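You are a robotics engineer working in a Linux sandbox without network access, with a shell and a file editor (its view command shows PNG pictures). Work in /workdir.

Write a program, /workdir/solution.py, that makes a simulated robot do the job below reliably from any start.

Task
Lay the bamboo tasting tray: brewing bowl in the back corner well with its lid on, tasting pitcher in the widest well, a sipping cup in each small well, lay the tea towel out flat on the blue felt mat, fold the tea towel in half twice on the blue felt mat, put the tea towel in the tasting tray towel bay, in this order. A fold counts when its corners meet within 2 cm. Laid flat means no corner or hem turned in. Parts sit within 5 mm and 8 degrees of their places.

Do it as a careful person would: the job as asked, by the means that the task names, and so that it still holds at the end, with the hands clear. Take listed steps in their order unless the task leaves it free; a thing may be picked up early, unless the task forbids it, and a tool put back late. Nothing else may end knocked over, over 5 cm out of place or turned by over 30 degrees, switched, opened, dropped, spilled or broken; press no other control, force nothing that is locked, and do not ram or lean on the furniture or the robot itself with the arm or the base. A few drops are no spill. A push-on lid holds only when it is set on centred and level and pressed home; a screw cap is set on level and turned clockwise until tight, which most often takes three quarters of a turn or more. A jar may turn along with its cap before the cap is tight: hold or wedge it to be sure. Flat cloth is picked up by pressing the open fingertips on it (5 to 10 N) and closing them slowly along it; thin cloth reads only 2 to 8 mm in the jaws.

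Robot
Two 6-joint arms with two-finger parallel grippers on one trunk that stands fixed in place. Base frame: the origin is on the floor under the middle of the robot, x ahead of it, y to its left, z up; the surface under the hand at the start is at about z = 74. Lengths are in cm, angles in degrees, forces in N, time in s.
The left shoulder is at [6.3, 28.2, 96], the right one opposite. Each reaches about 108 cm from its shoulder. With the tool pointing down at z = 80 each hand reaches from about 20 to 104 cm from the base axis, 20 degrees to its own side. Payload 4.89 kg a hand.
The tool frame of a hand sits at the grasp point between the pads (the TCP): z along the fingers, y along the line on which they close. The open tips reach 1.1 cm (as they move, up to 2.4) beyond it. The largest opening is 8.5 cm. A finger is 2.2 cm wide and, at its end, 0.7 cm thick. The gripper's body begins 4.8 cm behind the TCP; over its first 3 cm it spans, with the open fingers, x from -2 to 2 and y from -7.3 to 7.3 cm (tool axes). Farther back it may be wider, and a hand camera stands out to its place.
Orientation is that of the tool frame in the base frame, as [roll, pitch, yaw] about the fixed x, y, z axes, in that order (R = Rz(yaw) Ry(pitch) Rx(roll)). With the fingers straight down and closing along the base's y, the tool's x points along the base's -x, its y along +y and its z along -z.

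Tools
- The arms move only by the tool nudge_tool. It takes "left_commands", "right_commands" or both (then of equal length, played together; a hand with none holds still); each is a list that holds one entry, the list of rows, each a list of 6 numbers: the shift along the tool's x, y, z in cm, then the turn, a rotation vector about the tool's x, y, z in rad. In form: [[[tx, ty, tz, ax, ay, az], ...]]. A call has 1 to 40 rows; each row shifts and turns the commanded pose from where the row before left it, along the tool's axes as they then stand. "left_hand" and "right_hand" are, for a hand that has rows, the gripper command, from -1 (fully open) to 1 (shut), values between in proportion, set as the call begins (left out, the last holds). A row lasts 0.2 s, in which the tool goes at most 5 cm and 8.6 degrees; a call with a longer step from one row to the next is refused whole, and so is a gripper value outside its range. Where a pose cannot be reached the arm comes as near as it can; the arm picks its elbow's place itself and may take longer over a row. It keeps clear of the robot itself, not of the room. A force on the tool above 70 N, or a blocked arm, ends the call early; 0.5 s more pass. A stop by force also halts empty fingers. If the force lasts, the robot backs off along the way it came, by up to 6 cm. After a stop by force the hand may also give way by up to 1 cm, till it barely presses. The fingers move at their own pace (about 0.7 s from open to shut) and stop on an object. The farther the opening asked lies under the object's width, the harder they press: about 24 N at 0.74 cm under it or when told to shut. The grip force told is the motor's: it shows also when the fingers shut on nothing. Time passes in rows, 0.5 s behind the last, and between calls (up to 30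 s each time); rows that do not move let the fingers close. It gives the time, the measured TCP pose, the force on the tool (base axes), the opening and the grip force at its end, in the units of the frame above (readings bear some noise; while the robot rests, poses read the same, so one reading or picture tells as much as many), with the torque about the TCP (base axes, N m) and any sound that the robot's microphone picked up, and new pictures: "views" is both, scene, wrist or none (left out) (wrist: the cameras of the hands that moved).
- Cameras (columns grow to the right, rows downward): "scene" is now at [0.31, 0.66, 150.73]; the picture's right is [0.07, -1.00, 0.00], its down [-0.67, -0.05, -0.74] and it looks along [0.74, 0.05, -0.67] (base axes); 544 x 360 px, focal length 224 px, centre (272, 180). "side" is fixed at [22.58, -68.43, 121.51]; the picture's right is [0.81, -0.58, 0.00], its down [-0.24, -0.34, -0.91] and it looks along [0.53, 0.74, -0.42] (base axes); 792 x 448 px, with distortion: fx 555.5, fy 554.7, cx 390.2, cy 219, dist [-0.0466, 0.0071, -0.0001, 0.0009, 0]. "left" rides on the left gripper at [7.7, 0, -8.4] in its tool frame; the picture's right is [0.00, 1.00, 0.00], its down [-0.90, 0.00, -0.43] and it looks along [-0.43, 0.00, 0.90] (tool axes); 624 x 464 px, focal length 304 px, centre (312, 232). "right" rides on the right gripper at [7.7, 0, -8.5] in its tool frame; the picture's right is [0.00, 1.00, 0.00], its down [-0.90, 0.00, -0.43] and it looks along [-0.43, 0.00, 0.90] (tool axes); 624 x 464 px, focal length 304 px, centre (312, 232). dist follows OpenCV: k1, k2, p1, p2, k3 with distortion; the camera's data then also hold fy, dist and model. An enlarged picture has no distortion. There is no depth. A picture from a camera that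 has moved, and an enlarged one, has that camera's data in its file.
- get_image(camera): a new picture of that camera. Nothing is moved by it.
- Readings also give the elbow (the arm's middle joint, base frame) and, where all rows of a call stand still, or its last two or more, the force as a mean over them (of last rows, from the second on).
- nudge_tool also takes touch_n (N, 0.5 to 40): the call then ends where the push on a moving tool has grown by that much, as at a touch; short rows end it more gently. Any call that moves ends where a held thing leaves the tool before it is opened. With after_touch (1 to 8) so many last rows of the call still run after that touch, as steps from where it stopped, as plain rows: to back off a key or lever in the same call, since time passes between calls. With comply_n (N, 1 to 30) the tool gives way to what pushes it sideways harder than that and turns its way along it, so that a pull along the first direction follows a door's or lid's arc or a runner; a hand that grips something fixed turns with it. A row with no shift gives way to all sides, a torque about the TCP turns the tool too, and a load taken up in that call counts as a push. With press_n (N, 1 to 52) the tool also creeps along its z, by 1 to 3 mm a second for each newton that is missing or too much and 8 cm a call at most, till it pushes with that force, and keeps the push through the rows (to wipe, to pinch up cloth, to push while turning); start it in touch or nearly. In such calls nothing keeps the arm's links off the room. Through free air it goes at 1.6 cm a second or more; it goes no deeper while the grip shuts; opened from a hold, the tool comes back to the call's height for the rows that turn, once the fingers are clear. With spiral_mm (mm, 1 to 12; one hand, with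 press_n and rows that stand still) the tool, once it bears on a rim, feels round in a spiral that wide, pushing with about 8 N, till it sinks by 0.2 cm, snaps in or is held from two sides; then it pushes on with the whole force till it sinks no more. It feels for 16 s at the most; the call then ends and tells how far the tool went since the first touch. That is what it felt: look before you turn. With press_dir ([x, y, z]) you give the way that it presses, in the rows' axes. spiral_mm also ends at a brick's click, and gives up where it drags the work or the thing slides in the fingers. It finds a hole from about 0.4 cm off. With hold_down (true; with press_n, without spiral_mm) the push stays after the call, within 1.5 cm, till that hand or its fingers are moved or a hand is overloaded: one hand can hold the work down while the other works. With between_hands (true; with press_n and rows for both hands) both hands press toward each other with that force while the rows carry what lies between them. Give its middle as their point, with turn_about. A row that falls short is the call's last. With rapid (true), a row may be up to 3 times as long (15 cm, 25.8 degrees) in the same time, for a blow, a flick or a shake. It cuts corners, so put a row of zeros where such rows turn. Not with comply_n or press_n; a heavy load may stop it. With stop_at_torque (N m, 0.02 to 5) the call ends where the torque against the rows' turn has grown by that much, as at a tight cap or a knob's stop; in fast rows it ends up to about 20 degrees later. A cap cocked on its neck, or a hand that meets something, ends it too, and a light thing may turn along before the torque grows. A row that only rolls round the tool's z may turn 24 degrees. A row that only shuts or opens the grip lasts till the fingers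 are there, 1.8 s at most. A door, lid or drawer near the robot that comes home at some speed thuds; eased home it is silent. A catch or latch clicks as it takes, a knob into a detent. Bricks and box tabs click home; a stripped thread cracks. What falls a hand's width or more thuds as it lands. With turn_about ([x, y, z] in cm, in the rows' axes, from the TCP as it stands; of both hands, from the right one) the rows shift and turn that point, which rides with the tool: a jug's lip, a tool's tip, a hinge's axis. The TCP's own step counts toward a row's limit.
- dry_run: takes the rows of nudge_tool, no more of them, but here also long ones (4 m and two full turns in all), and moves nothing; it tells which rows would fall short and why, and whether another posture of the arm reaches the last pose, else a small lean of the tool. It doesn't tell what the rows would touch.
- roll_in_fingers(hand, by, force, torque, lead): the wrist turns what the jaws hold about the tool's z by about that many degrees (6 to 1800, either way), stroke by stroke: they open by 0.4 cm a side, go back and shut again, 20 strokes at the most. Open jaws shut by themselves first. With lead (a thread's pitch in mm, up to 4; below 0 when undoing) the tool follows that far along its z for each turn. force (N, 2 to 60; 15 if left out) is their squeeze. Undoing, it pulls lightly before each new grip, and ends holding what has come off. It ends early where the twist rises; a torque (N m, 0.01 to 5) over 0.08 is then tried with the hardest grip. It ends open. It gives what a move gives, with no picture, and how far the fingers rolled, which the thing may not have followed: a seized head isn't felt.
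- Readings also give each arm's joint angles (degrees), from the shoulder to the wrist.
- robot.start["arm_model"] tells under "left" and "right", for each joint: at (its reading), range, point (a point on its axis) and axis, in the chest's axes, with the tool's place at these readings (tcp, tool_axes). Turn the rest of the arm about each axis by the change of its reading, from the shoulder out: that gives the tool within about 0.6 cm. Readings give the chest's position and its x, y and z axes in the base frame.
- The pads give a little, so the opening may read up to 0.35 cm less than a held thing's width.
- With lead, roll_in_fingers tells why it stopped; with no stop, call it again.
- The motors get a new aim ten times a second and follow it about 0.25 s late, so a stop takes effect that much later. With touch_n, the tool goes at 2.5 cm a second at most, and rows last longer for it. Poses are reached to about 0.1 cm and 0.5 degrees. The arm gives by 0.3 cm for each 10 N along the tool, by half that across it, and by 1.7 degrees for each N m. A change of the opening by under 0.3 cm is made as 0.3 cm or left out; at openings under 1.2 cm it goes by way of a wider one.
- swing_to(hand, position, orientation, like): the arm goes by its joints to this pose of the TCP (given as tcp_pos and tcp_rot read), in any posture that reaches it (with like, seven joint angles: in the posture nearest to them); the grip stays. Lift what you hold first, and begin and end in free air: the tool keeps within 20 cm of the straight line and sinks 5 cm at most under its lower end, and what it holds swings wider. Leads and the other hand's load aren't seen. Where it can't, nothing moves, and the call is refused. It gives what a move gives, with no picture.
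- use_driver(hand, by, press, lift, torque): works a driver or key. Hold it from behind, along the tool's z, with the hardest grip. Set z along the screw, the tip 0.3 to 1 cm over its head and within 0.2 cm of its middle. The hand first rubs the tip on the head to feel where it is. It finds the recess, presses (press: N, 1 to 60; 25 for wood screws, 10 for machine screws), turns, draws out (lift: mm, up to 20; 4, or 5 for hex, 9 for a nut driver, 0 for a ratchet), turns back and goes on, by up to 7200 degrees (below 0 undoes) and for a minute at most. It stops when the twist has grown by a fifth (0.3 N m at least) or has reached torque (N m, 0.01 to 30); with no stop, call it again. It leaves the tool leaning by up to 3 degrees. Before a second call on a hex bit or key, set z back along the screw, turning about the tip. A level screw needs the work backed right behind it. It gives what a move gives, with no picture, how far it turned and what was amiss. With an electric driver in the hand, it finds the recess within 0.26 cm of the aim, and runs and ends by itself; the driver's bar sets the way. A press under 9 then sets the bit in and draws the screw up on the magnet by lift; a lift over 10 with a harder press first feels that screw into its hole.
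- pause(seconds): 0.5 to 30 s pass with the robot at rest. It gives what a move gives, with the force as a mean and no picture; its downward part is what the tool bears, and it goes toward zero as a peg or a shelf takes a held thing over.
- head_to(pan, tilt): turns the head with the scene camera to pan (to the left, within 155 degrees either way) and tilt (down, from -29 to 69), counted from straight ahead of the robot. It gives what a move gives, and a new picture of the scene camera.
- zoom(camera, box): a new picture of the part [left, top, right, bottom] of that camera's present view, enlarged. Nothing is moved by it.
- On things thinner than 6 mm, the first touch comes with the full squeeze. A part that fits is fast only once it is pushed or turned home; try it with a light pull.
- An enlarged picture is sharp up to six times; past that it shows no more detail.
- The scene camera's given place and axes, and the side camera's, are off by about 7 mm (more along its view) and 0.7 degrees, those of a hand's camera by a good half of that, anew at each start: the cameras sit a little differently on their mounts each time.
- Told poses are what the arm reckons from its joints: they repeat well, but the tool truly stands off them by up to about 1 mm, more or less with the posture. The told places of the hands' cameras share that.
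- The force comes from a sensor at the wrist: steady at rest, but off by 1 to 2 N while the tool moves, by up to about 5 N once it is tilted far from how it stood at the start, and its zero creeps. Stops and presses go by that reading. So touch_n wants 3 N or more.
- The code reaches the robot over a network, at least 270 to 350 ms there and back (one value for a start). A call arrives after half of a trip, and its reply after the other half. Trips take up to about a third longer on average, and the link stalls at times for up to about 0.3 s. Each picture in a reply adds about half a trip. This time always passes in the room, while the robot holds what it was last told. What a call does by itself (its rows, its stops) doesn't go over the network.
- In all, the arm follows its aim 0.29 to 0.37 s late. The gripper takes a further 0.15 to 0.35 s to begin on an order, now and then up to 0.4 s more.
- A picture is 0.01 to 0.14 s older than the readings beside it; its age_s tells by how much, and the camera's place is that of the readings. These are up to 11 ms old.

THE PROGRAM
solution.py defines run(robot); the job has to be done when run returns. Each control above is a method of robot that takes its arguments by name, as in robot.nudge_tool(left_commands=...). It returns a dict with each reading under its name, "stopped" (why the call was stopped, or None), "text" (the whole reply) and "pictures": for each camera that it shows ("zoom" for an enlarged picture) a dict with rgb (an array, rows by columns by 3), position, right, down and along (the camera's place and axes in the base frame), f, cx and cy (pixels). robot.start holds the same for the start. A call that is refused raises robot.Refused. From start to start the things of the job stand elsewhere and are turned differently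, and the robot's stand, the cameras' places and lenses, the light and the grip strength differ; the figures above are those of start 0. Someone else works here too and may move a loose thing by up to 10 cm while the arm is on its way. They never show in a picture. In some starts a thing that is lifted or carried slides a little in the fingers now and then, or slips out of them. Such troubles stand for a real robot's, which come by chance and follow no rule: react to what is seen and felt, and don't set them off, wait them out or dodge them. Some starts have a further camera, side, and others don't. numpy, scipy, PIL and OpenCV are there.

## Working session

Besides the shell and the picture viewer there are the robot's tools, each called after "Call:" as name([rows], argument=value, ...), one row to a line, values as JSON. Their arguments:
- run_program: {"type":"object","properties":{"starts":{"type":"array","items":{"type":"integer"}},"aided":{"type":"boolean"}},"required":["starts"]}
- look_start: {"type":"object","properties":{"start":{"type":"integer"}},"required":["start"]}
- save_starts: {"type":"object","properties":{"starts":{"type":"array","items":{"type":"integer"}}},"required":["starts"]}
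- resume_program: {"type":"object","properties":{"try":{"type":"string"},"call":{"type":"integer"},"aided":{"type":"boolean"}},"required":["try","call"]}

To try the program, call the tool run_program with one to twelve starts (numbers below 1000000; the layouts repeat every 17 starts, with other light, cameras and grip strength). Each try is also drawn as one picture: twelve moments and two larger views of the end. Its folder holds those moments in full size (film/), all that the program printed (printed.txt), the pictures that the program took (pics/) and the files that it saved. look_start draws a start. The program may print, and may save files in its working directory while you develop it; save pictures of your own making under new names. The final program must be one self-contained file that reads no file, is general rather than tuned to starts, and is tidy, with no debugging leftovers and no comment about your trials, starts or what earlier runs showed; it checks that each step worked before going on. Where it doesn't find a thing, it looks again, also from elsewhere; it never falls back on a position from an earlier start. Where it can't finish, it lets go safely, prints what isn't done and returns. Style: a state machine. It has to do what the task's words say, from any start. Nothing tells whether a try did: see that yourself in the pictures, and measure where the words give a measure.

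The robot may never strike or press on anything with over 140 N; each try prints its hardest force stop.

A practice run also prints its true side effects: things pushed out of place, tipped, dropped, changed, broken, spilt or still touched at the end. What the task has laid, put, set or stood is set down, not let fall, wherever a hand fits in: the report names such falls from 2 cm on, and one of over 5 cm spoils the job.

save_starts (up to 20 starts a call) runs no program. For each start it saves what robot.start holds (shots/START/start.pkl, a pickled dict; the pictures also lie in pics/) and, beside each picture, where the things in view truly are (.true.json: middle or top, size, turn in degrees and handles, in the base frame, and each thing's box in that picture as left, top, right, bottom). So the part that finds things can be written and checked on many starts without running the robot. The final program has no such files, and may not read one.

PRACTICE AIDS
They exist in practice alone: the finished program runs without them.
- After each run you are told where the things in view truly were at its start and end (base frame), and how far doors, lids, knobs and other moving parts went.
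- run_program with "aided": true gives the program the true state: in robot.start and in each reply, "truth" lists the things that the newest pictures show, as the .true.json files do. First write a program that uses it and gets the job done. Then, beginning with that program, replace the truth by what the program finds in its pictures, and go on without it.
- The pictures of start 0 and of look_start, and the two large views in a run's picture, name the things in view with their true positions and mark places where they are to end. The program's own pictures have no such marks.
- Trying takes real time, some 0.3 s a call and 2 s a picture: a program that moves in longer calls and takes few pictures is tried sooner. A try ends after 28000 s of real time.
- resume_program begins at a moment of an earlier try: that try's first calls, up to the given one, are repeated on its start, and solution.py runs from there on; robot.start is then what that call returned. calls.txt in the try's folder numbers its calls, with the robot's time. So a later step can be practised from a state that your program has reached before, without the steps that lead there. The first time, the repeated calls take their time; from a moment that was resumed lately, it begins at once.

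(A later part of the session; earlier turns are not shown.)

Call:
run_program(starts=[73,74,75,76,77,78,79,80,81,82,83,84], aided=true)

```text
start 73: the program ran to its end; ended at 49 s after 29 calls; force stops 0; side effects: none; picture: runs/036_start73/film.png
truly, at the start (base frame, cm): bamboo tasting tray middle [73.3, 36.4, 75.1], turned -94.0 degrees; brewing bowl middle [97.3, 47.7, 76.4], turned 16.0 degrees; tasting pitcher middle [94.0, 28.0, 76.4], turned 0.0 degrees; sipping cup middle [91.6, 17.1, 75.4], turned 4.0 degrees; sipping cup middle [100.4, 19.0, 75.4], turned 5.0 degrees; brewing bowl lid middle [97.5, 35.9, 75.3], turned 3.0 degrees; tea towel middle [77.4, -31.9, 75.4], its own corners [[80.0, -33.5, 74.1], [85.5, -37.3, 74.1], [72.6, -39.1, 74.1], [66.9, -22.2, 74.7]], 37% lying open; blue felt mat top [81.0, -5.5, 74.4], turned -90.0 degrees; tasting tray towel bay top [72.8, 29.6, 74.6], turned -94.0 degrees
truly, at the end (base frame, cm): bamboo tasting tray middle [73.3, 36.4, 75.1], turned -94.0 degrees; brewing bowl middle [97.3, 47.7, 76.4], turned 16.0 degrees; tasting pitcher middle [94.0, 28.0, 76.4], turned 0.0 degrees; sipping cup middle [91.6, 17.1, 75.4], turned 4.0 degrees; sipping cup middle [100.4, 19.0, 75.4], turned 5.0 degrees; brewing bowl lid middle [97.5, 35.9, 75.3], turned 3.0 degrees; tea towel middle [77.4, -31.9, 75.4], its own corners [[80.0, -33.5, 74.1], [85.5, -37.3, 74.1], [72.6, -39.1, 74.1], [66.9, -22.2, 74.7]], 37% lying open; blue felt mat top [81.0, -5.5, 74.4], turned -90.0 degrees; tasting tray towel bay top [72.8, 29.6, 74.6], turned -94.0 degrees; bamboo size sign middle [74.0, -56.0, 80.9], turned -85.0 degrees; folded green t-shirt middle [74.3, -55.7, 77.1], turned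 -89.0 degrees; folded green t-shirt middle [75.4, -56.4, 75.0], turned -91.0 degrees; lacquer tray middle [94.5, -55.0, 74.6], turned -90.0 degrees

start 74: the program ran to its end; ended at 50 s after 29 calls; force stops 0; side effects: none; picture: runs/036_start74/film.png
truly, at the start (base frame, cm): bamboo tasting tray middle [72.8, 34.3, 75.1], turned -91.0 degrees; brewing bowl middle [97.0, 44.5, 76.4], turned -24.0 degrees; tasting pitcher middle [93.6, 26.7, 76.4], turned 4.0 degrees; sipping cup middle [89.1, 18.6, 75.4], turned -23.0 degrees; sipping cup middle [103.5, 18.4, 75.4], turned -5.0 degrees; brewing bowl lid middle [95.8, 35.2, 75.3], turned 4.0 degrees; tea towel middle [77.4, -31.9, 75.4], its own corners [[80.0, -33.5, 74.1], [85.5, -37.3, 74.1], [72.6, -39.1, 74.1], [66.9, -22.2, 74.7]], 37% lying open; blue felt mat top [81.0, -5.5, 74.4], turned -90.0 degrees; tasting tray towel bay top [72.6, 27.5, 74.6], turned -91.0 degrees; bamboo size sign middle [74.0, -56.0, 80.9], turned -85.0 degrees; folded green t-shirt middle [74.3, -55.7, 77.1], turned -89.0 degrees; folded green t-shirt middle [75.4, -56.4, 75.0], turned -91.0 degrees; lacquer tray middle [94.5, -55.0, 74.6], turned -90.0 degrees
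truly, at the end (base frame, cm): bamboo tasting tray middle [72.8, 34.3, 75.1], turned -91.0 degrees; brewing bowl middle [97.0, 44.5, 76.4], turned -24.0 degrees; tasting pitcher middle [93.6, 26.7, 76.4], turned 4.0 degrees; sipping cup middle [89.1, 18.6, 75.4], turned -23.0 degrees; sipping cup middle [103.5, 18.4, 75.4], turned -5.0 degrees; brewing bowl lid middle [95.8, 35.2, 75.3], turned 4.0 degrees; tea towel middle [77.4, -31.9, 75.4], its own corners [[80.0, -33.5, 74.1], [85.5, -37.3, 74.1], [72.6, -39.1, 74.1], [66.9, -22.2, 74.7]], 37% lying open; blue felt mat top [81.0, -5.5, 74.4], turned -90.0 degrees; tasting tray towel bay top [72.6, 27.5, 74.6], turned -91.0 degrees; bamboo size sign middle [74.0, -56.0, 80.9], turned -85.0 degrees; folded green t-shirt middle [74.3, -55.7, 77.1], turned -89.0 degrees; folded green t-shirt middle [75.4, -56.4, 75.0], turned -91.0 degrees; lacquer tray middle [94.5, -55.0, 74.6], turned -90.0 degrees

start 75: the program ran to its end; ended at 53 s after 29 calls; force stops 0; side effects: none; picture: runs/036_start75/film.png
truly, at the start (base frame, cm): bamboo tasting tray middle [74.0, 35.4, 75.1], turned -88.0 degrees; brewing bowl middle [92.3, 44.0, 76.4], turned 4.0 degrees; tasting pitcher middle [91.5, 27.5, 76.4], turned -6.0 degrees; sipping cup middle [90.3, 15.4, 75.4], turned -2.0 degrees; sipping cup middle [104.9, 16.1, 75.4], turned 22.0 degrees; brewing bowl lid middle [94.0, 35.7, 75.3], turned -6.0 degrees; tea towel middle [77.4, -31.9, 75.4], its own corners [[80.0, -33.5, 74.1], [85.5, -37.3, 74.1], [72.6, -39.1, 74.1], [66.9, -22.2, 74.7]], 37% lying open; blue felt mat top [81.0, -5.5, 74.4], turned -90.0 degrees; tasting tray towel bay top [74.2, 28.6, 74.6], turned -88.0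 degrees; bamboo size sign middle [74.0, -56.0, 80.9], turned -85.0 degrees; folded green t-shirt middle [74.3, -55.7, 77.1], turned -89.0 degrees; folded green t-shirt middle [75.4, -56.4, 75.0], turned -91.0 degrees
truly, at the end (base frame, cm): bamboo tasting tray middle [74.0, 35.4, 75.1], turned -88.0 degrees; brewing bowl middle [92.3, 44.0, 76.4], turned 4.0 degrees; tasting pitcher middle [91.5, 27.5, 76.4], turned -6.0 degrees; sipping cup middle [90.3, 15.4, 75.4], turned -2.0 degrees; sipping cup middle [104.9, 16.1, 75.4], turned 22.0 degrees; brewing bowl lid middle [94.0, 35.7, 75.3], turned -6.0 degrees; tea towel middle [77.4, -31.9, 75.4], its own corners [[80.0, -33.5, 74.1], [85.5, -37.3, 74.1], [72.6, -39.1, 74.1], [66.9, -22.2, 74.7]], 37% lying open; blue felt mat top [81.0, -5.5, 74.4], turned -90.0 degrees; tasting tray towel bay top [74.2, 28.6, 74.6], turned -88.0 degrees; bamboo size sign middle [74.0, -56.0, 80.9], turned -85.0 degrees; folded green t-shirt middle [74.3, -55.7, 77.1], turned -89.0 degrees; folded green t-shirt middle [75.4, -56.4, 75.0], turned -91.0 degrees; lacquer tray middle [94.5, -55.0, 74.6], turned -90.0 degrees

start 76: the program ran to its end; ended at 52 s after 29 calls; force stops 0; side effects: none; picture: runs/036_start76/film.png
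truly, at the start (base frame, cm): bamboo tasting tray middle [74.0, 32.0, 75.1], turned -90.0 degrees; brewing bowl middle [96.0, 47.1, 76.4], turned -3.0 degrees; tasting pitcher middle [91.9, 27.1, 76.4], turned -2.0 degrees; sipping cup middle [91.3, 14.8, 75.4], turned -3.0 degrees; sipping cup middle [100.4, 12.9, 75.4], turned 26.0 degrees; brewing bowl lid middle [92.5, 35.7, 75.3], turned 27.0 degrees; tea towel middle [77.4, -31.9, 75.4], its own corners [[80.0, -33.5, 74.1], [85.5, -37.3, 74.1], [72.6, -39.1, 74.1], [66.9, -22.2, 74.7]], 37% lying open; blue felt mat top [81.0, -5.5, 74.4], turned -90.0 degrees; tasting tray towel bay top [74.0, 25.2, 74.6], turned -90.0 degrees; bamboo size sign middle [74.0, -56.0, 80.9], turned -85.0 degrees; folded green t-shirt middle [74.3, -55.7, 77.1], turned -89.0 degrees; folded green t-shirt middle [75.4, -56.4, 75.0], turned -91.0 degrees
truly, at the end (base frame, cm): bamboo tasting tray middle [74.0, 32.0, 75.1], turned -90.0 degrees; brewing bowl middle [96.0, 47.1, 76.4], turned -3.0 degrees; tasting pitcher middle [91.9, 27.1, 76.4], turned -2.0 degrees; sipping cup middle [91.3, 14.8, 75.4], turned -3.0 degrees; sipping cup middle [100.4, 12.9, 75.4], turned 26.0 degrees; brewing bowl lid middle [92.5, 35.7, 75.3], turned 27.0 degrees; tea towel middle [77.4, -31.9, 75.4], its own corners [[80.0, -33.5, 74.1], [85.5, -37.3, 74.1], [72.6, -39.1, 74.1], [66.9, -22.2, 74.7]], 37% lying open; blue felt mat top [81.0, -5.5, 74.4], turned -90.0 degrees; tasting tray towel bay top [74.0, 25.2, 74.6], turned -90.0 degrees; bamboo size sign middle [74.0, -56.0, 80.9], turned -85.0 degrees; folded green t-shirt middle [74.3, -55.7, 77.1], turned -89.0 degrees; folded green t-shirt middle [75.4, -56.4, 75.0], turned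 -91.0 degrees; lacquer tray middle [94.5, -55.0, 74.6], turned -90.0 degrees

start 77: the program ran to its end; ended at 51 s after 29 calls; force stops 0; side effects: none; picture: runs/036_start77/film.png
truly, at the start (base frame, cm): bamboo tasting tray middle [74.6, 33.8, 75.1], turned -89.0 degrees; brewing bowl middle [97.5, 47.7, 76.4], turned -1.0 degrees; tasting pitcher middle [94.3, 27.3, 76.4], turned -4.0 degrees; sipping cup middle [91.3, 14.4, 75.4], turned -11.0 degrees; sipping cup middle [101.4, 19.7, 75.4], turned -2.0 degrees; brewing bowl lid middle [91.2, 39.7, 75.3], turned 1.0 degrees; tea towel middle [77.4, -31.9, 75.4], its own corners [[80.0, -33.5, 74.1], [85.5, -37.3, 74.1], [72.6, -39.1, 74.1], [66.9, -22.2, 74.7]], 37% lying open; blue felt mat top [81.0, -5.5, 74.4], turned -90.0 degrees; tasting tray towel bay top [74.7, 27.0, 74.6], turned -89.0 degrees
truly, at the end (base frame, cm): bamboo tasting tray middle [74.6, 33.8, 75.1], turned -89.0 degrees; brewing bowl middle [97.5, 47.7, 76.4], turned -1.0 degrees; tasting pitcher middle [94.3, 27.3, 76.4], turned -4.0 degrees; sipping cup middle [91.3, 14.4, 75.4], turned -11.0 degrees; sipping cup middle [101.4, 19.7, 75.4], turned -2.0 degrees; brewing bowl lid middle [91.2, 39.7, 75.3], turned 1.0 degrees; tea towel middle [77.4, -31.9, 75.4], its own corners [[80.0, -33.5, 74.1], [85.5, -37.3, 74.1], [72.6, -39.1, 74.1], [66.9, -22.2, 74.7]], 37% lying open; blue felt mat top [81.0, -5.5, 74.4], turned -90.0 degrees; tasting tray towel bay top [74.7, 27.0, 74.6], turned -89.0 degrees; bamboo size sign middle [74.0, -56.0, 80.9], turned -85.0 degrees; folded green t-shirt middle [74.3, -55.7, 77.1], turned -89.0 degrees; folded green t-shirt middle [75.4, -56.4, 75.0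], turned -91.0 degrees; lacquer tray middle [94.5, -55.0, 74.6], turned -90.0 degrees

start 78: the program ran to its end; ended at 51 s after 29 calls; force stops 0; side effects: none; picture: runs/036_start78/film.png
truly, at the start (base frame, cm): bamboo tasting tray middle [72.3, 32.0, 75.1], turned -94.0 degrees; brewing bowl middle [94.5, 45.7, 76.4], turned 5.0 degrees; tasting pitcher middle [90.5, 24.4, 76.4], turned -9.0 degrees; sipping cup middle [89.6, 16.9, 75.4], turned -2.0 degrees; sipping cup middle [99.0, 15.8, 75.4], turned 11.0 degrees; brewing bowl lid middle [96.7, 35.4, 75.3], turned -15.0 degrees; tea towel middle [77.4, -31.9, 75.4], its own corners [[80.0, -33.5, 74.1], [85.5, -37.3, 74.1], [72.6, -39.1, 74.1], [66.9, -22.2, 74.7]], 37% lying open; blue felt mat top [81.0, -5.5, 74.4], turned -90.0 degrees; tasting tray towel bay top [71.8, 25.2, 74.6], turned -94.0 degrees
truly, at the end (base frame, cm): bamboo tasting tray middle [72.3, 32.0, 75.1], turned -94.0 degrees; brewing bowl middle [94.5, 45.7, 76.4], turned 5.0 degrees; tasting pitcher middle [90.5, 24.4, 76.4], turned -9.0 degrees; sipping cup middle [89.6, 16.9, 75.4], turned -2.0 degrees; sipping cup middle [99.0, 15.8, 75.4], turned 11.0 degrees; brewing bowl lid middle [96.7, 35.4, 75.3], turned -15.0 degrees; tea towel middle [77.4, -31.9, 75.4], its own corners [[80.0, -33.5, 74.1], [85.5, -37.3, 74.1], [72.6, -39.1, 74.1], [66.9, -22.2, 74.7]], 37% lying open; blue felt mat top [81.0, -5.5, 74.4], turned -90.0 degrees; tasting tray towel bay top [71.8, 25.2, 74.6], turned -94.0 degrees; bamboo size sign middle [74.0, -56.0, 80.9], turned -85.0 degrees; folded green t-shirt middle [74.3, -55.7, 77.1], turned -89.0 degrees; folded green t-shirt middle [75.4, -56.4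, 75.0], turned -91.0 degrees; lacquer tray middle [94.5, -55.0, 74.6], turned -90.0 degrees

start 79: the program ran to its end; ended at 51 s after 29 calls; force stops 0; side effects: none; picture: runs/036_start79/film.png
truly, at the start (base frame, cm): bamboo tasting tray middle [73.4, 36.6, 75.1], turned -89.0 degrees; brewing bowl middle [98.4, 43.9, 76.4], turned 2.0 degrees; tasting pitcher middle [94.1, 27.2, 76.4], turned -5.0 degrees; sipping cup middle [90.1, 15.4, 75.4], turned -16.0 degrees; sipping cup middle [102.1, 9.8, 75.4], turned -13.0 degrees; brewing bowl lid middle [90.5, 35.5, 75.3], turned 1.0 degrees; tea towel middle [77.4, -31.9, 75.4], its own corners [[80.0, -33.5, 74.1], [85.5, -37.3, 74.1], [72.6, -39.1, 74.1], [66.9, -22.2, 74.7]], 37% lying open; blue felt mat top [81.0, -5.5, 74.4], turned -90.0 degrees; tasting tray towel bay top [73.6, 29.8, 74.6], turned -89.0 degrees; bamboo size sign middle [74.0, -56.0, 80.9], turned -85.0 degrees; folded green t-shirt middle [74.3, -55.7, 77.1], turned -89.0 degrees; folded green t-shirt middle [75.4, -56.4, 75.0], turned -91.0 degrees
truly, at the end (base frame, cm): bamboo tasting tray middle [73.4, 36.6, 75.1], turned -89.0 degrees; brewing bowl middle [98.4, 43.9, 76.4], turned 2.0 degrees; tasting pitcher middle [94.1, 27.2, 76.4], turned -5.0 degrees; sipping cup middle [90.1, 15.4, 75.4], turned -16.0 degrees; sipping cup middle [102.1, 9.8, 75.4], turned -13.0 degrees; brewing bowl lid middle [90.5, 35.5, 75.3], turned 1.0 degrees; tea towel middle [77.4, -31.9, 75.4], its own corners [[80.0, -33.5, 74.1], [85.5, -37.3, 74.1], [72.6, -39.1, 74.1], [66.9, -22.2, 74.7]], 37% lying open; blue felt mat top [81.0, -5.5, 74.4], turned -90.0 degrees; tasting tray towel bay top [73.6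, 29.8, 74.6], turned -89.0 degrees; bamboo size sign middle [74.0, -56.0, 80.9], turned -85.0 degrees; folded green t-shirt middle [74.3, -55.7, 77.1], turned -89.0 degrees; folded green t-shirt middle [75.4, -56.4, 75.0], turned -91.0 degrees; lacquer tray middle [94.5, -55.0, 74.6], turned -90.0 degrees

start 80: the program ran to its end; ended at 50 s after 29 calls; force stops 0; side effects: none; picture: runs/036_start80/film.png
truly, at the start (base frame, cm): bamboo tasting tray middle [74.0, 30.4, 75.1], turned -93.0 degrees; brewing bowl middle [97.6, 45.5, 76.4], turned 23.0 degrees; tasting pitcher middle [90.8, 27.0, 76.4], turned 7.0 degrees; sipping cup middle [90.7, 15.9, 75.4], turned 9.0 degrees; sipping cup middle [101.3, 6.0, 75.4], turned 34.0 degrees; brewing bowl lid middle [95.9, 34.7, 75.3], turned 1.0 degrees; tea towel middle [77.4, -31.9, 75.4], its own corners [[80.0, -33.5, 74.1], [85.5, -37.3, 74.1], [72.6, -39.1, 74.1], [66.9, -22.2, 74.7]], 37% lying open; blue felt mat top [81.0, -5.5, 74.4], turned -90.0 degrees; tasting tray towel bay top [73.6, 23.7, 74.6], turned -93.0 degrees; bamboo size sign middle [74.0, -56.0, 80.9], turned -85.0 degrees; folded green t-shirt middle [74.3, -55.7, 77.1], turned -89.0 degrees; folded green t-shirt middle [75.4, -56.4, 75.0], turned -91.0 degrees
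truly, at the end (base frame, cm): bamboo tasting tray middle [74.0, 30.4, 75.1], turned -93.0 degrees; brewing bowl middle [97.6, 45.5, 76.4], turned 23.0 degrees; tasting pitcher middle [90.8, 27.0, 76.4], turned 7.0 degrees; sipping cup middle [90.7, 15.9, 75.4], turned 9.0 degrees; sipping cup middle [101.3, 6.0, 75.4], turned 34.0 degrees; brewing bowl lid middle [95.9, 34.7, 75.3], turned 1.0 degrees; tea towel middle [77.4, -31.9, 75.4], its own corners [[80.0, -33.5, 74.1], [85.5, -37.3, 74.1], [72.6, -39.1, 74.1], [66.9, -22.2, 74.7]], 37% lying open; blue felt mat top [81.0, -5.5, 74.4], turned -90.0 degrees; tasting tray towel bay top [73.6, 23.7, 74.6], turned -93.0 degrees; bamboo size sign middle [74.0, -56.0, 80.9], turned -85.0 degrees; folded green t-shirt middle [74.3, -55.7, 77.1], turned -89.0 degrees; folded green t-shirt middle [75.4, -56.4, 75.0], turned -91.0 degrees; lacquer tray middle [94.5, -55.0, 74.6], turned -90.0 degrees

start 81: the program ran to its end; ended at 50 s after 29 calls; force stops 0; side effects: none; picture: runs/036_start81/film.png
truly, at the start (base frame, cm): bamboo tasting tray middle [73.9, 32.3, 75.1], turned -85.0 degrees; brewing bowl middle [92.6, 45.8, 76.4], turned 20.0 degrees; tasting pitcher middle [90.8, 25.4, 76.4], turned 8.0 degrees; sipping cup middle [91.0, 14.0, 75.4], turned 32.0 degrees; sipping cup middle [99.7, 19.5, 75.4], turned -18.0 degrees; brewing bowl lid middle [94.6, 36.0, 75.3], turned -13.0 degrees; tea towel middle [77.4, -31.9, 75.4], its own corners [[80.0, -33.5, 74.1], [85.5, -37.3, 74.1], [72.6, -39.1, 74.1], [66.9, -22.2, 74.7]], 37% lying open; blue felt mat top [81.0, -5.5, 74.4], turned -90.0 degrees; tasting tray towel bay top [74.4, 25.5, 74.6], turned -85.0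 degrees
truly, at the end (base frame, cm): bamboo tasting tray middle [73.9, 32.3, 75.1], turned -85.0 degrees; brewing bowl middle [92.6, 45.8, 76.4], turned 20.0 degrees; tasting pitcher middle [90.8, 25.4, 76.4], turned 8.0 degrees; sipping cup middle [91.0, 14.0, 75.4], turned 32.0 degrees; sipping cup middle [99.7, 19.5, 75.4], turned -18.0 degrees; brewing bowl lid middle [94.6, 36.0, 75.3], turned -13.0 degrees; tea towel middle [77.4, -31.9, 75.4], its own corners [[80.0, -33.5, 74.1], [85.5, -37.3, 74.1], [72.6, -39.1, 74.1], [66.9, -22.2, 74.7]], 37% lying open; blue felt mat top [81.0, -5.5, 74.4], turned -90.0 degrees; tasting tray towel bay top [74.4, 25.5, 74.6], turned -85.0 degrees; bamboo size sign middle [74.0, -56.0, 80.9], turned -85.0 degrees; folded green t-shirt middle [74.3, -55.7, 77.1], turned -89.0 degrees; folded green t-shirt middle [75.4, -56.4, 75.0], turned -91.0 degrees; lacquer tray middle [94.5, -55.0, 74.6], turned -90.0 degrees

start 82: the program ran to its end; ended at 52 s after 29 calls; force stops 0; side effects: none; picture: runs/036_start82/film.png
truly, at the start (base frame, cm): bamboo tasting tray middle [72.4, 36.4, 75.1], turned -92.0 degrees; brewing bowl middle [93.6, 48.6, 76.4], turned 34.0 degrees; tasting pitcher middle [94.4, 27.0, 76.4], turned 0.0 degrees; sipping cup middle [88.9, 19.9, 75.4], turned -2.0 degrees; sipping cup middle [101.8, 10.7, 75.4], turned 26.0 degrees; brewing bowl lid middle [96.1, 37.6, 75.3], turned 14.0 degrees; tea towel middle [77.4, -31.9, 75.4], its own corners [[80.0, -33.5, 74.1], [85.5, -37.3, 74.1], [72.6, -39.1, 74.1], [66.9, -22.2, 74.7]], 37% lying open; blue felt mat top [81.0, -5.5, 74.4], turned -90.0 degrees; tasting tray towel bay top [72.1, 29.6, 74.6], turned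 -92.0 degrees; bamboo size sign middle [74.0, -56.0, 80.9], turned -85.0 degrees
truly, at the end (base frame, cm): bamboo tasting tray middle [72.4, 36.4, 75.1], turned -92.0 degrees; brewing bowl middle [93.6, 48.6, 76.4], turned 34.0 degrees; tasting pitcher middle [94.4, 27.0, 76.4], turned 0.0 degrees; sipping cup middle [88.9, 19.9, 75.4], turned -2.0 degrees; sipping cup middle [101.8, 10.7, 75.4], turned 26.0 degrees; brewing bowl lid middle [96.1, 37.6, 75.3], turned 14.0 degrees; tea towel middle [77.4, -31.9, 75.4], its own corners [[80.0, -33.5, 74.1], [85.5, -37.3, 74.1], [72.6, -39.1, 74.1], [66.9, -22.2, 74.7]], 37% lying open; blue felt mat top [81.0, -5.5, 74.4], turned -90.0 degrees; tasting tray towel bay top [72.1, 29.6, 74.6], turned -92.0 degrees; bamboo size sign middle [74.0, -56.0, 80.9], turned -85.0 degrees; folded green t-shirt middle [74.3, -55.7, 77.1], turned -89.0 degrees; folded green t-shirt middle [75.4, -56.4, 75.0], turned -91.0 degrees; lacquer tray middle [94.5, -55.0, 74.6], turned -90.0 degrees

start 83: the program ran to its end; ended at 50 s after 29 calls; force stops 0; side effects: none; picture: runs/036_start83/film.png
truly, at the start (base frame, cm): bamboo tasting tray middle [74.5, 31.7, 75.1], turned -92.0 degrees; brewing bowl middle [91.9, 49.5, 76.4], turned 23.0 degrees; tasting pitcher middle [90.9, 27.7, 76.4], turned -5.0 degrees; sipping cup middle [90.9, 19.9, 75.4], turned -17.0 degrees; sipping cup middle [102.3, 14.4, 75.4], turned -4.0 degrees; brewing bowl lid middle [91.9, 38.4, 75.3], turned 27.0 degrees; tea towel middle [77.4, -31.9, 75.4], its own corners [[80.0, -33.5, 74.1], [85.5, -37.3, 74.1], [72.6, -39.1, 74.1], [66.9, -22.2, 74.7]], 37% lying open; blue felt mat top [81.0, -5.5, 74.4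], turned -90.0 degrees; tasting tray towel bay top [74.3, 24.9, 74.6], turned -92.0 degrees; bamboo size sign middle [74.0, -56.0, 80.9], turned -85.0 degrees; folded green t-shirt middle [74.3, -55.7, 77.1], turned -89.0 degrees
truly, at the end (base frame, cm): bamboo tasting tray middle [74.5, 31.7, 75.1], turned -92.0 degrees; brewing bowl middle [91.9, 49.5, 76.4], turned 23.0 degrees; tasting pitcher middle [90.9, 27.7, 76.4], turned -5.0 degrees; sipping cup middle [90.9, 19.9, 75.4], turned -17.0 degrees; sipping cup middle [102.3, 14.4, 75.4], turned -4.0 degrees; brewing bowl lid middle [91.9, 38.4, 75.3], turned 27.0 degrees; tea towel middle [77.4, -31.9, 75.4], its own corners [[80.0, -33.5, 74.1], [85.5, -37.3, 74.1], [72.6, -39.1, 74.1], [66.9, -22.2, 74.7]], 37% lying open; blue felt mat top [81.0, -5.5, 74.4], turned -90.0 degrees; tasting tray towel bay top [74.3, 24.9, 74.6], turned -92.0 degrees; bamboo size sign middle [74.0, -56.0, 80.9], turned -85.0 degrees; folded green t-shirt middle [74.3, -55.7, 77.1], turned -89.0 degrees; folded green t-shirt middle [75.4, -56.4, 75.0], turned -91.0 degrees; lacquer tray middle [94.5, -55.0, 74.6], turned -90.0 degrees

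start 84: the program ran to its end; ended at 51 s after 29 calls; force stops 0; side effects: none; picture: runs/036_start84/film.png
truly, at the start (base frame, cm): bamboo tasting tray middle [72.1, 30.2, 75.1], turned -92.0 degrees; brewing bowl middle [94.3, 45.8, 76.4], turned -1.0 degrees; tasting pitcher middle [90.1, 26.1, 76.4], turned -25.0 degrees; sipping cup middle [90.1, 14.0, 75.4], turned -12.0 degrees; sipping cup middle [102.8, 13.1, 75.4], turned 21.0 degrees; brewing bowl lid middle [95.5, 36.0, 75.3], turned 27.0 degrees; tea towel middle [77.4, -31.9, 75.4], its own corners [[80.0, -33.5, 74.1], [85.5, -37.3, 74.1], [72.6, -39.1, 74.1], [66.9, -22.2, 74.7]], 37% lying open; blue felt mat top [81.0, -5.5, 74.4], turned -90.0 degrees; tasting tray towel bay top [72.0, 23.4, 74.6], turned -92.0 degrees; bamboo size sign middle [74.0, -56.0, 80.9], turned -85.0 degrees; folded green t-shirt middle [74.3, -55.7, 77.1], turned -89.0 degrees; folded green t-shirt middle [75.4, -56.4, 75.0], turned -91.0 degrees
truly, at the end (base frame, cm): bamboo tasting tray middle [72.1, 30.2, 75.1], turned -92.0 degrees; brewing bowl middle [94.3, 45.8, 76.4], turned -1.0 degrees; tasting pitcher middle [90.1, 26.1, 76.4], turned -25.0 degrees; sipping cup middle [90.1, 14.0, 75.4], turned -12.0 degrees; sipping cup middle [102.8, 13.1, 75.4], turned 21.0 degrees; brewing bowl lid middle [95.5, 36.0, 75.3], turned 27.0 degrees; tea towel middle [77.4, -31.9, 75.4], its own corners [[80.0, -33.5, 74.1], [85.5, -37.3, 74.1], [72.6, -39.1, 74.1], [66.9, -22.2, 74.7]], 37% lying open; blue felt mat top [81.0, -5.5, 74.4], turned -90.0 degrees; tasting tray towel bay top [72.0, 23.4, 74.6], turned -92.0 degrees; bamboo size sign middle [74.0, -56.0, 80.9], turned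 -85.0 degrees; folded green t-shirt middle [74.3, -55.7, 77.1], turned -89.0 degrees; folded green t-shirt middle [75.4, -56.4, 75.0], turned -91.0 degrees; lacquer tray middle [94.5, -55.0, 74.6], turned -90.0 degrees
```

```bash
cd /workdir && ls runs | tail -14 && tail -30 runs/036_start73/log.txt; ls runs/036_start73; tail -20 runs/036_start73/printed.txt; wc -l src/*.py dev/h.py dev/x.py
```

```text
035_start8
035_start9
036_start73
036_start74
036_start75
036_start76
036_start77
036_start78
036_start79
036_start80
036_start81
036_start82
036_start83
036_start84
  [5 t=10.0 12s n=11 ] r [71.2, -14.04, 100.03] F[-0.4, -0.1, 0.2] w=8.51 g=0.0 
  [6 pic right]
  [7 t=12.6 16s n=6 ] r [82.19, -6.0, 87.99] F[-0.5, 0.0, 0.2] w=8.51 g=0.0 
  [8 pic right]
  [9 t=16.9 22s n=14 ] r [81.2, -8.99, 90.01] F[-0.1, -0.7, -0.9] w=8.51 g=0.0 
  [10 pic right]
  [11 t=19.2 25s n=4 ] r [78.21, -9.03, 103.01] F[-0.1, -0.6, -0.9] w=8.51 g=0.0 
  [12 pic right]
  [13 t=23.5 32s n=11 ] r [64.06, -38.04, 102.1] F[0.4, 0.1, -0.2] w=8.51 g=0.1 
  [14 t=26.8 35s n=11 ] l [77.03, -2.57, 102.96] F[-0.2, 0.5, -0.2] w=8.51 g=0.1 
  [15 pic left]
  [16 t=30.4 41s n=11 ] l [69.95, 2.53, 99.86] F[0.4, -0.4, 0.0] w=8.51 g=0.0 
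  [17 pic left]
  [18 t=33.1 45s n=6 ] l [81.05, -5.58, 88.04] F[-0.1, 0.2, 0.3] w=8.51 g=0.0 
  [19 pic left]
  [20 t=39.0 54s n=22 ] l [79.94, -2.47, 90.04] F[-0.2, -0.2, 0.1] w=8.51 g=0.0 
  [21 pic left]
  [22 t=41.2 58s n=4 ] l [76.93, -2.51, 103.02] F[0.1, -0.1, -0.3] w=8.51 g=0.0 
  [23 pic left]
  [24 t=44.9 64s n=7 ] l [75.18, -3.5, 96.99] F[-0.3, -0.8, 0.1] w=8.51 g=0.0 
  [25 pic left]
PRINT measure_table: no free way for the arm
  [26 t=46.8 68s n=2 ] l [78.12, -0.52, 96.94] F[-0.8, -0.8, -0.3] w=8.51 g=0.0 
  [27 pic left]
PRINT measure_table: no free way for the arm
  [28 t=48.8 71s n=2 ] l [81.02, 2.48, 97.09] F[-0.6, -0.8, -0.3] w=8.51 g=0.1 
  [29 pic left]
PRINT measure_table: no free way for the arm
PRINT Not done: lay the tea things in the tray; lay the towel out flat on the mat; fold the towel in half; fold it in half again; put it in the bay
END 0 {'find_mat': 1, 'calibrate_cameras': 1, 'measure_table': 3} None
calls.txt
film
film.png
log.txt
pics
printed.txt
solution.py
  132 src/p0_geometry.py
  286 src/p1_robot.py
   68 src/p2_mat.py
  246 src/p3_tray.py
  111 src/p4_serve.py
  156 src/p5_towel.py
  313 src/p6_cloth.py
  102 src/p7_fold.py
  359 src/p8_job.py
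   51 dev/h.py
   31 dev/x.py
 1855 total
```

```bash
cd /workdir; cat tools/exp.sh
```

```text
#!/bin/bash
# exp.sh file... : all src, plus helpers and the experiment
cd /workdir; cat src/p*.py dev/dbg.py "$@" > solution.py; python3 -m py_compile solution.py && date
```

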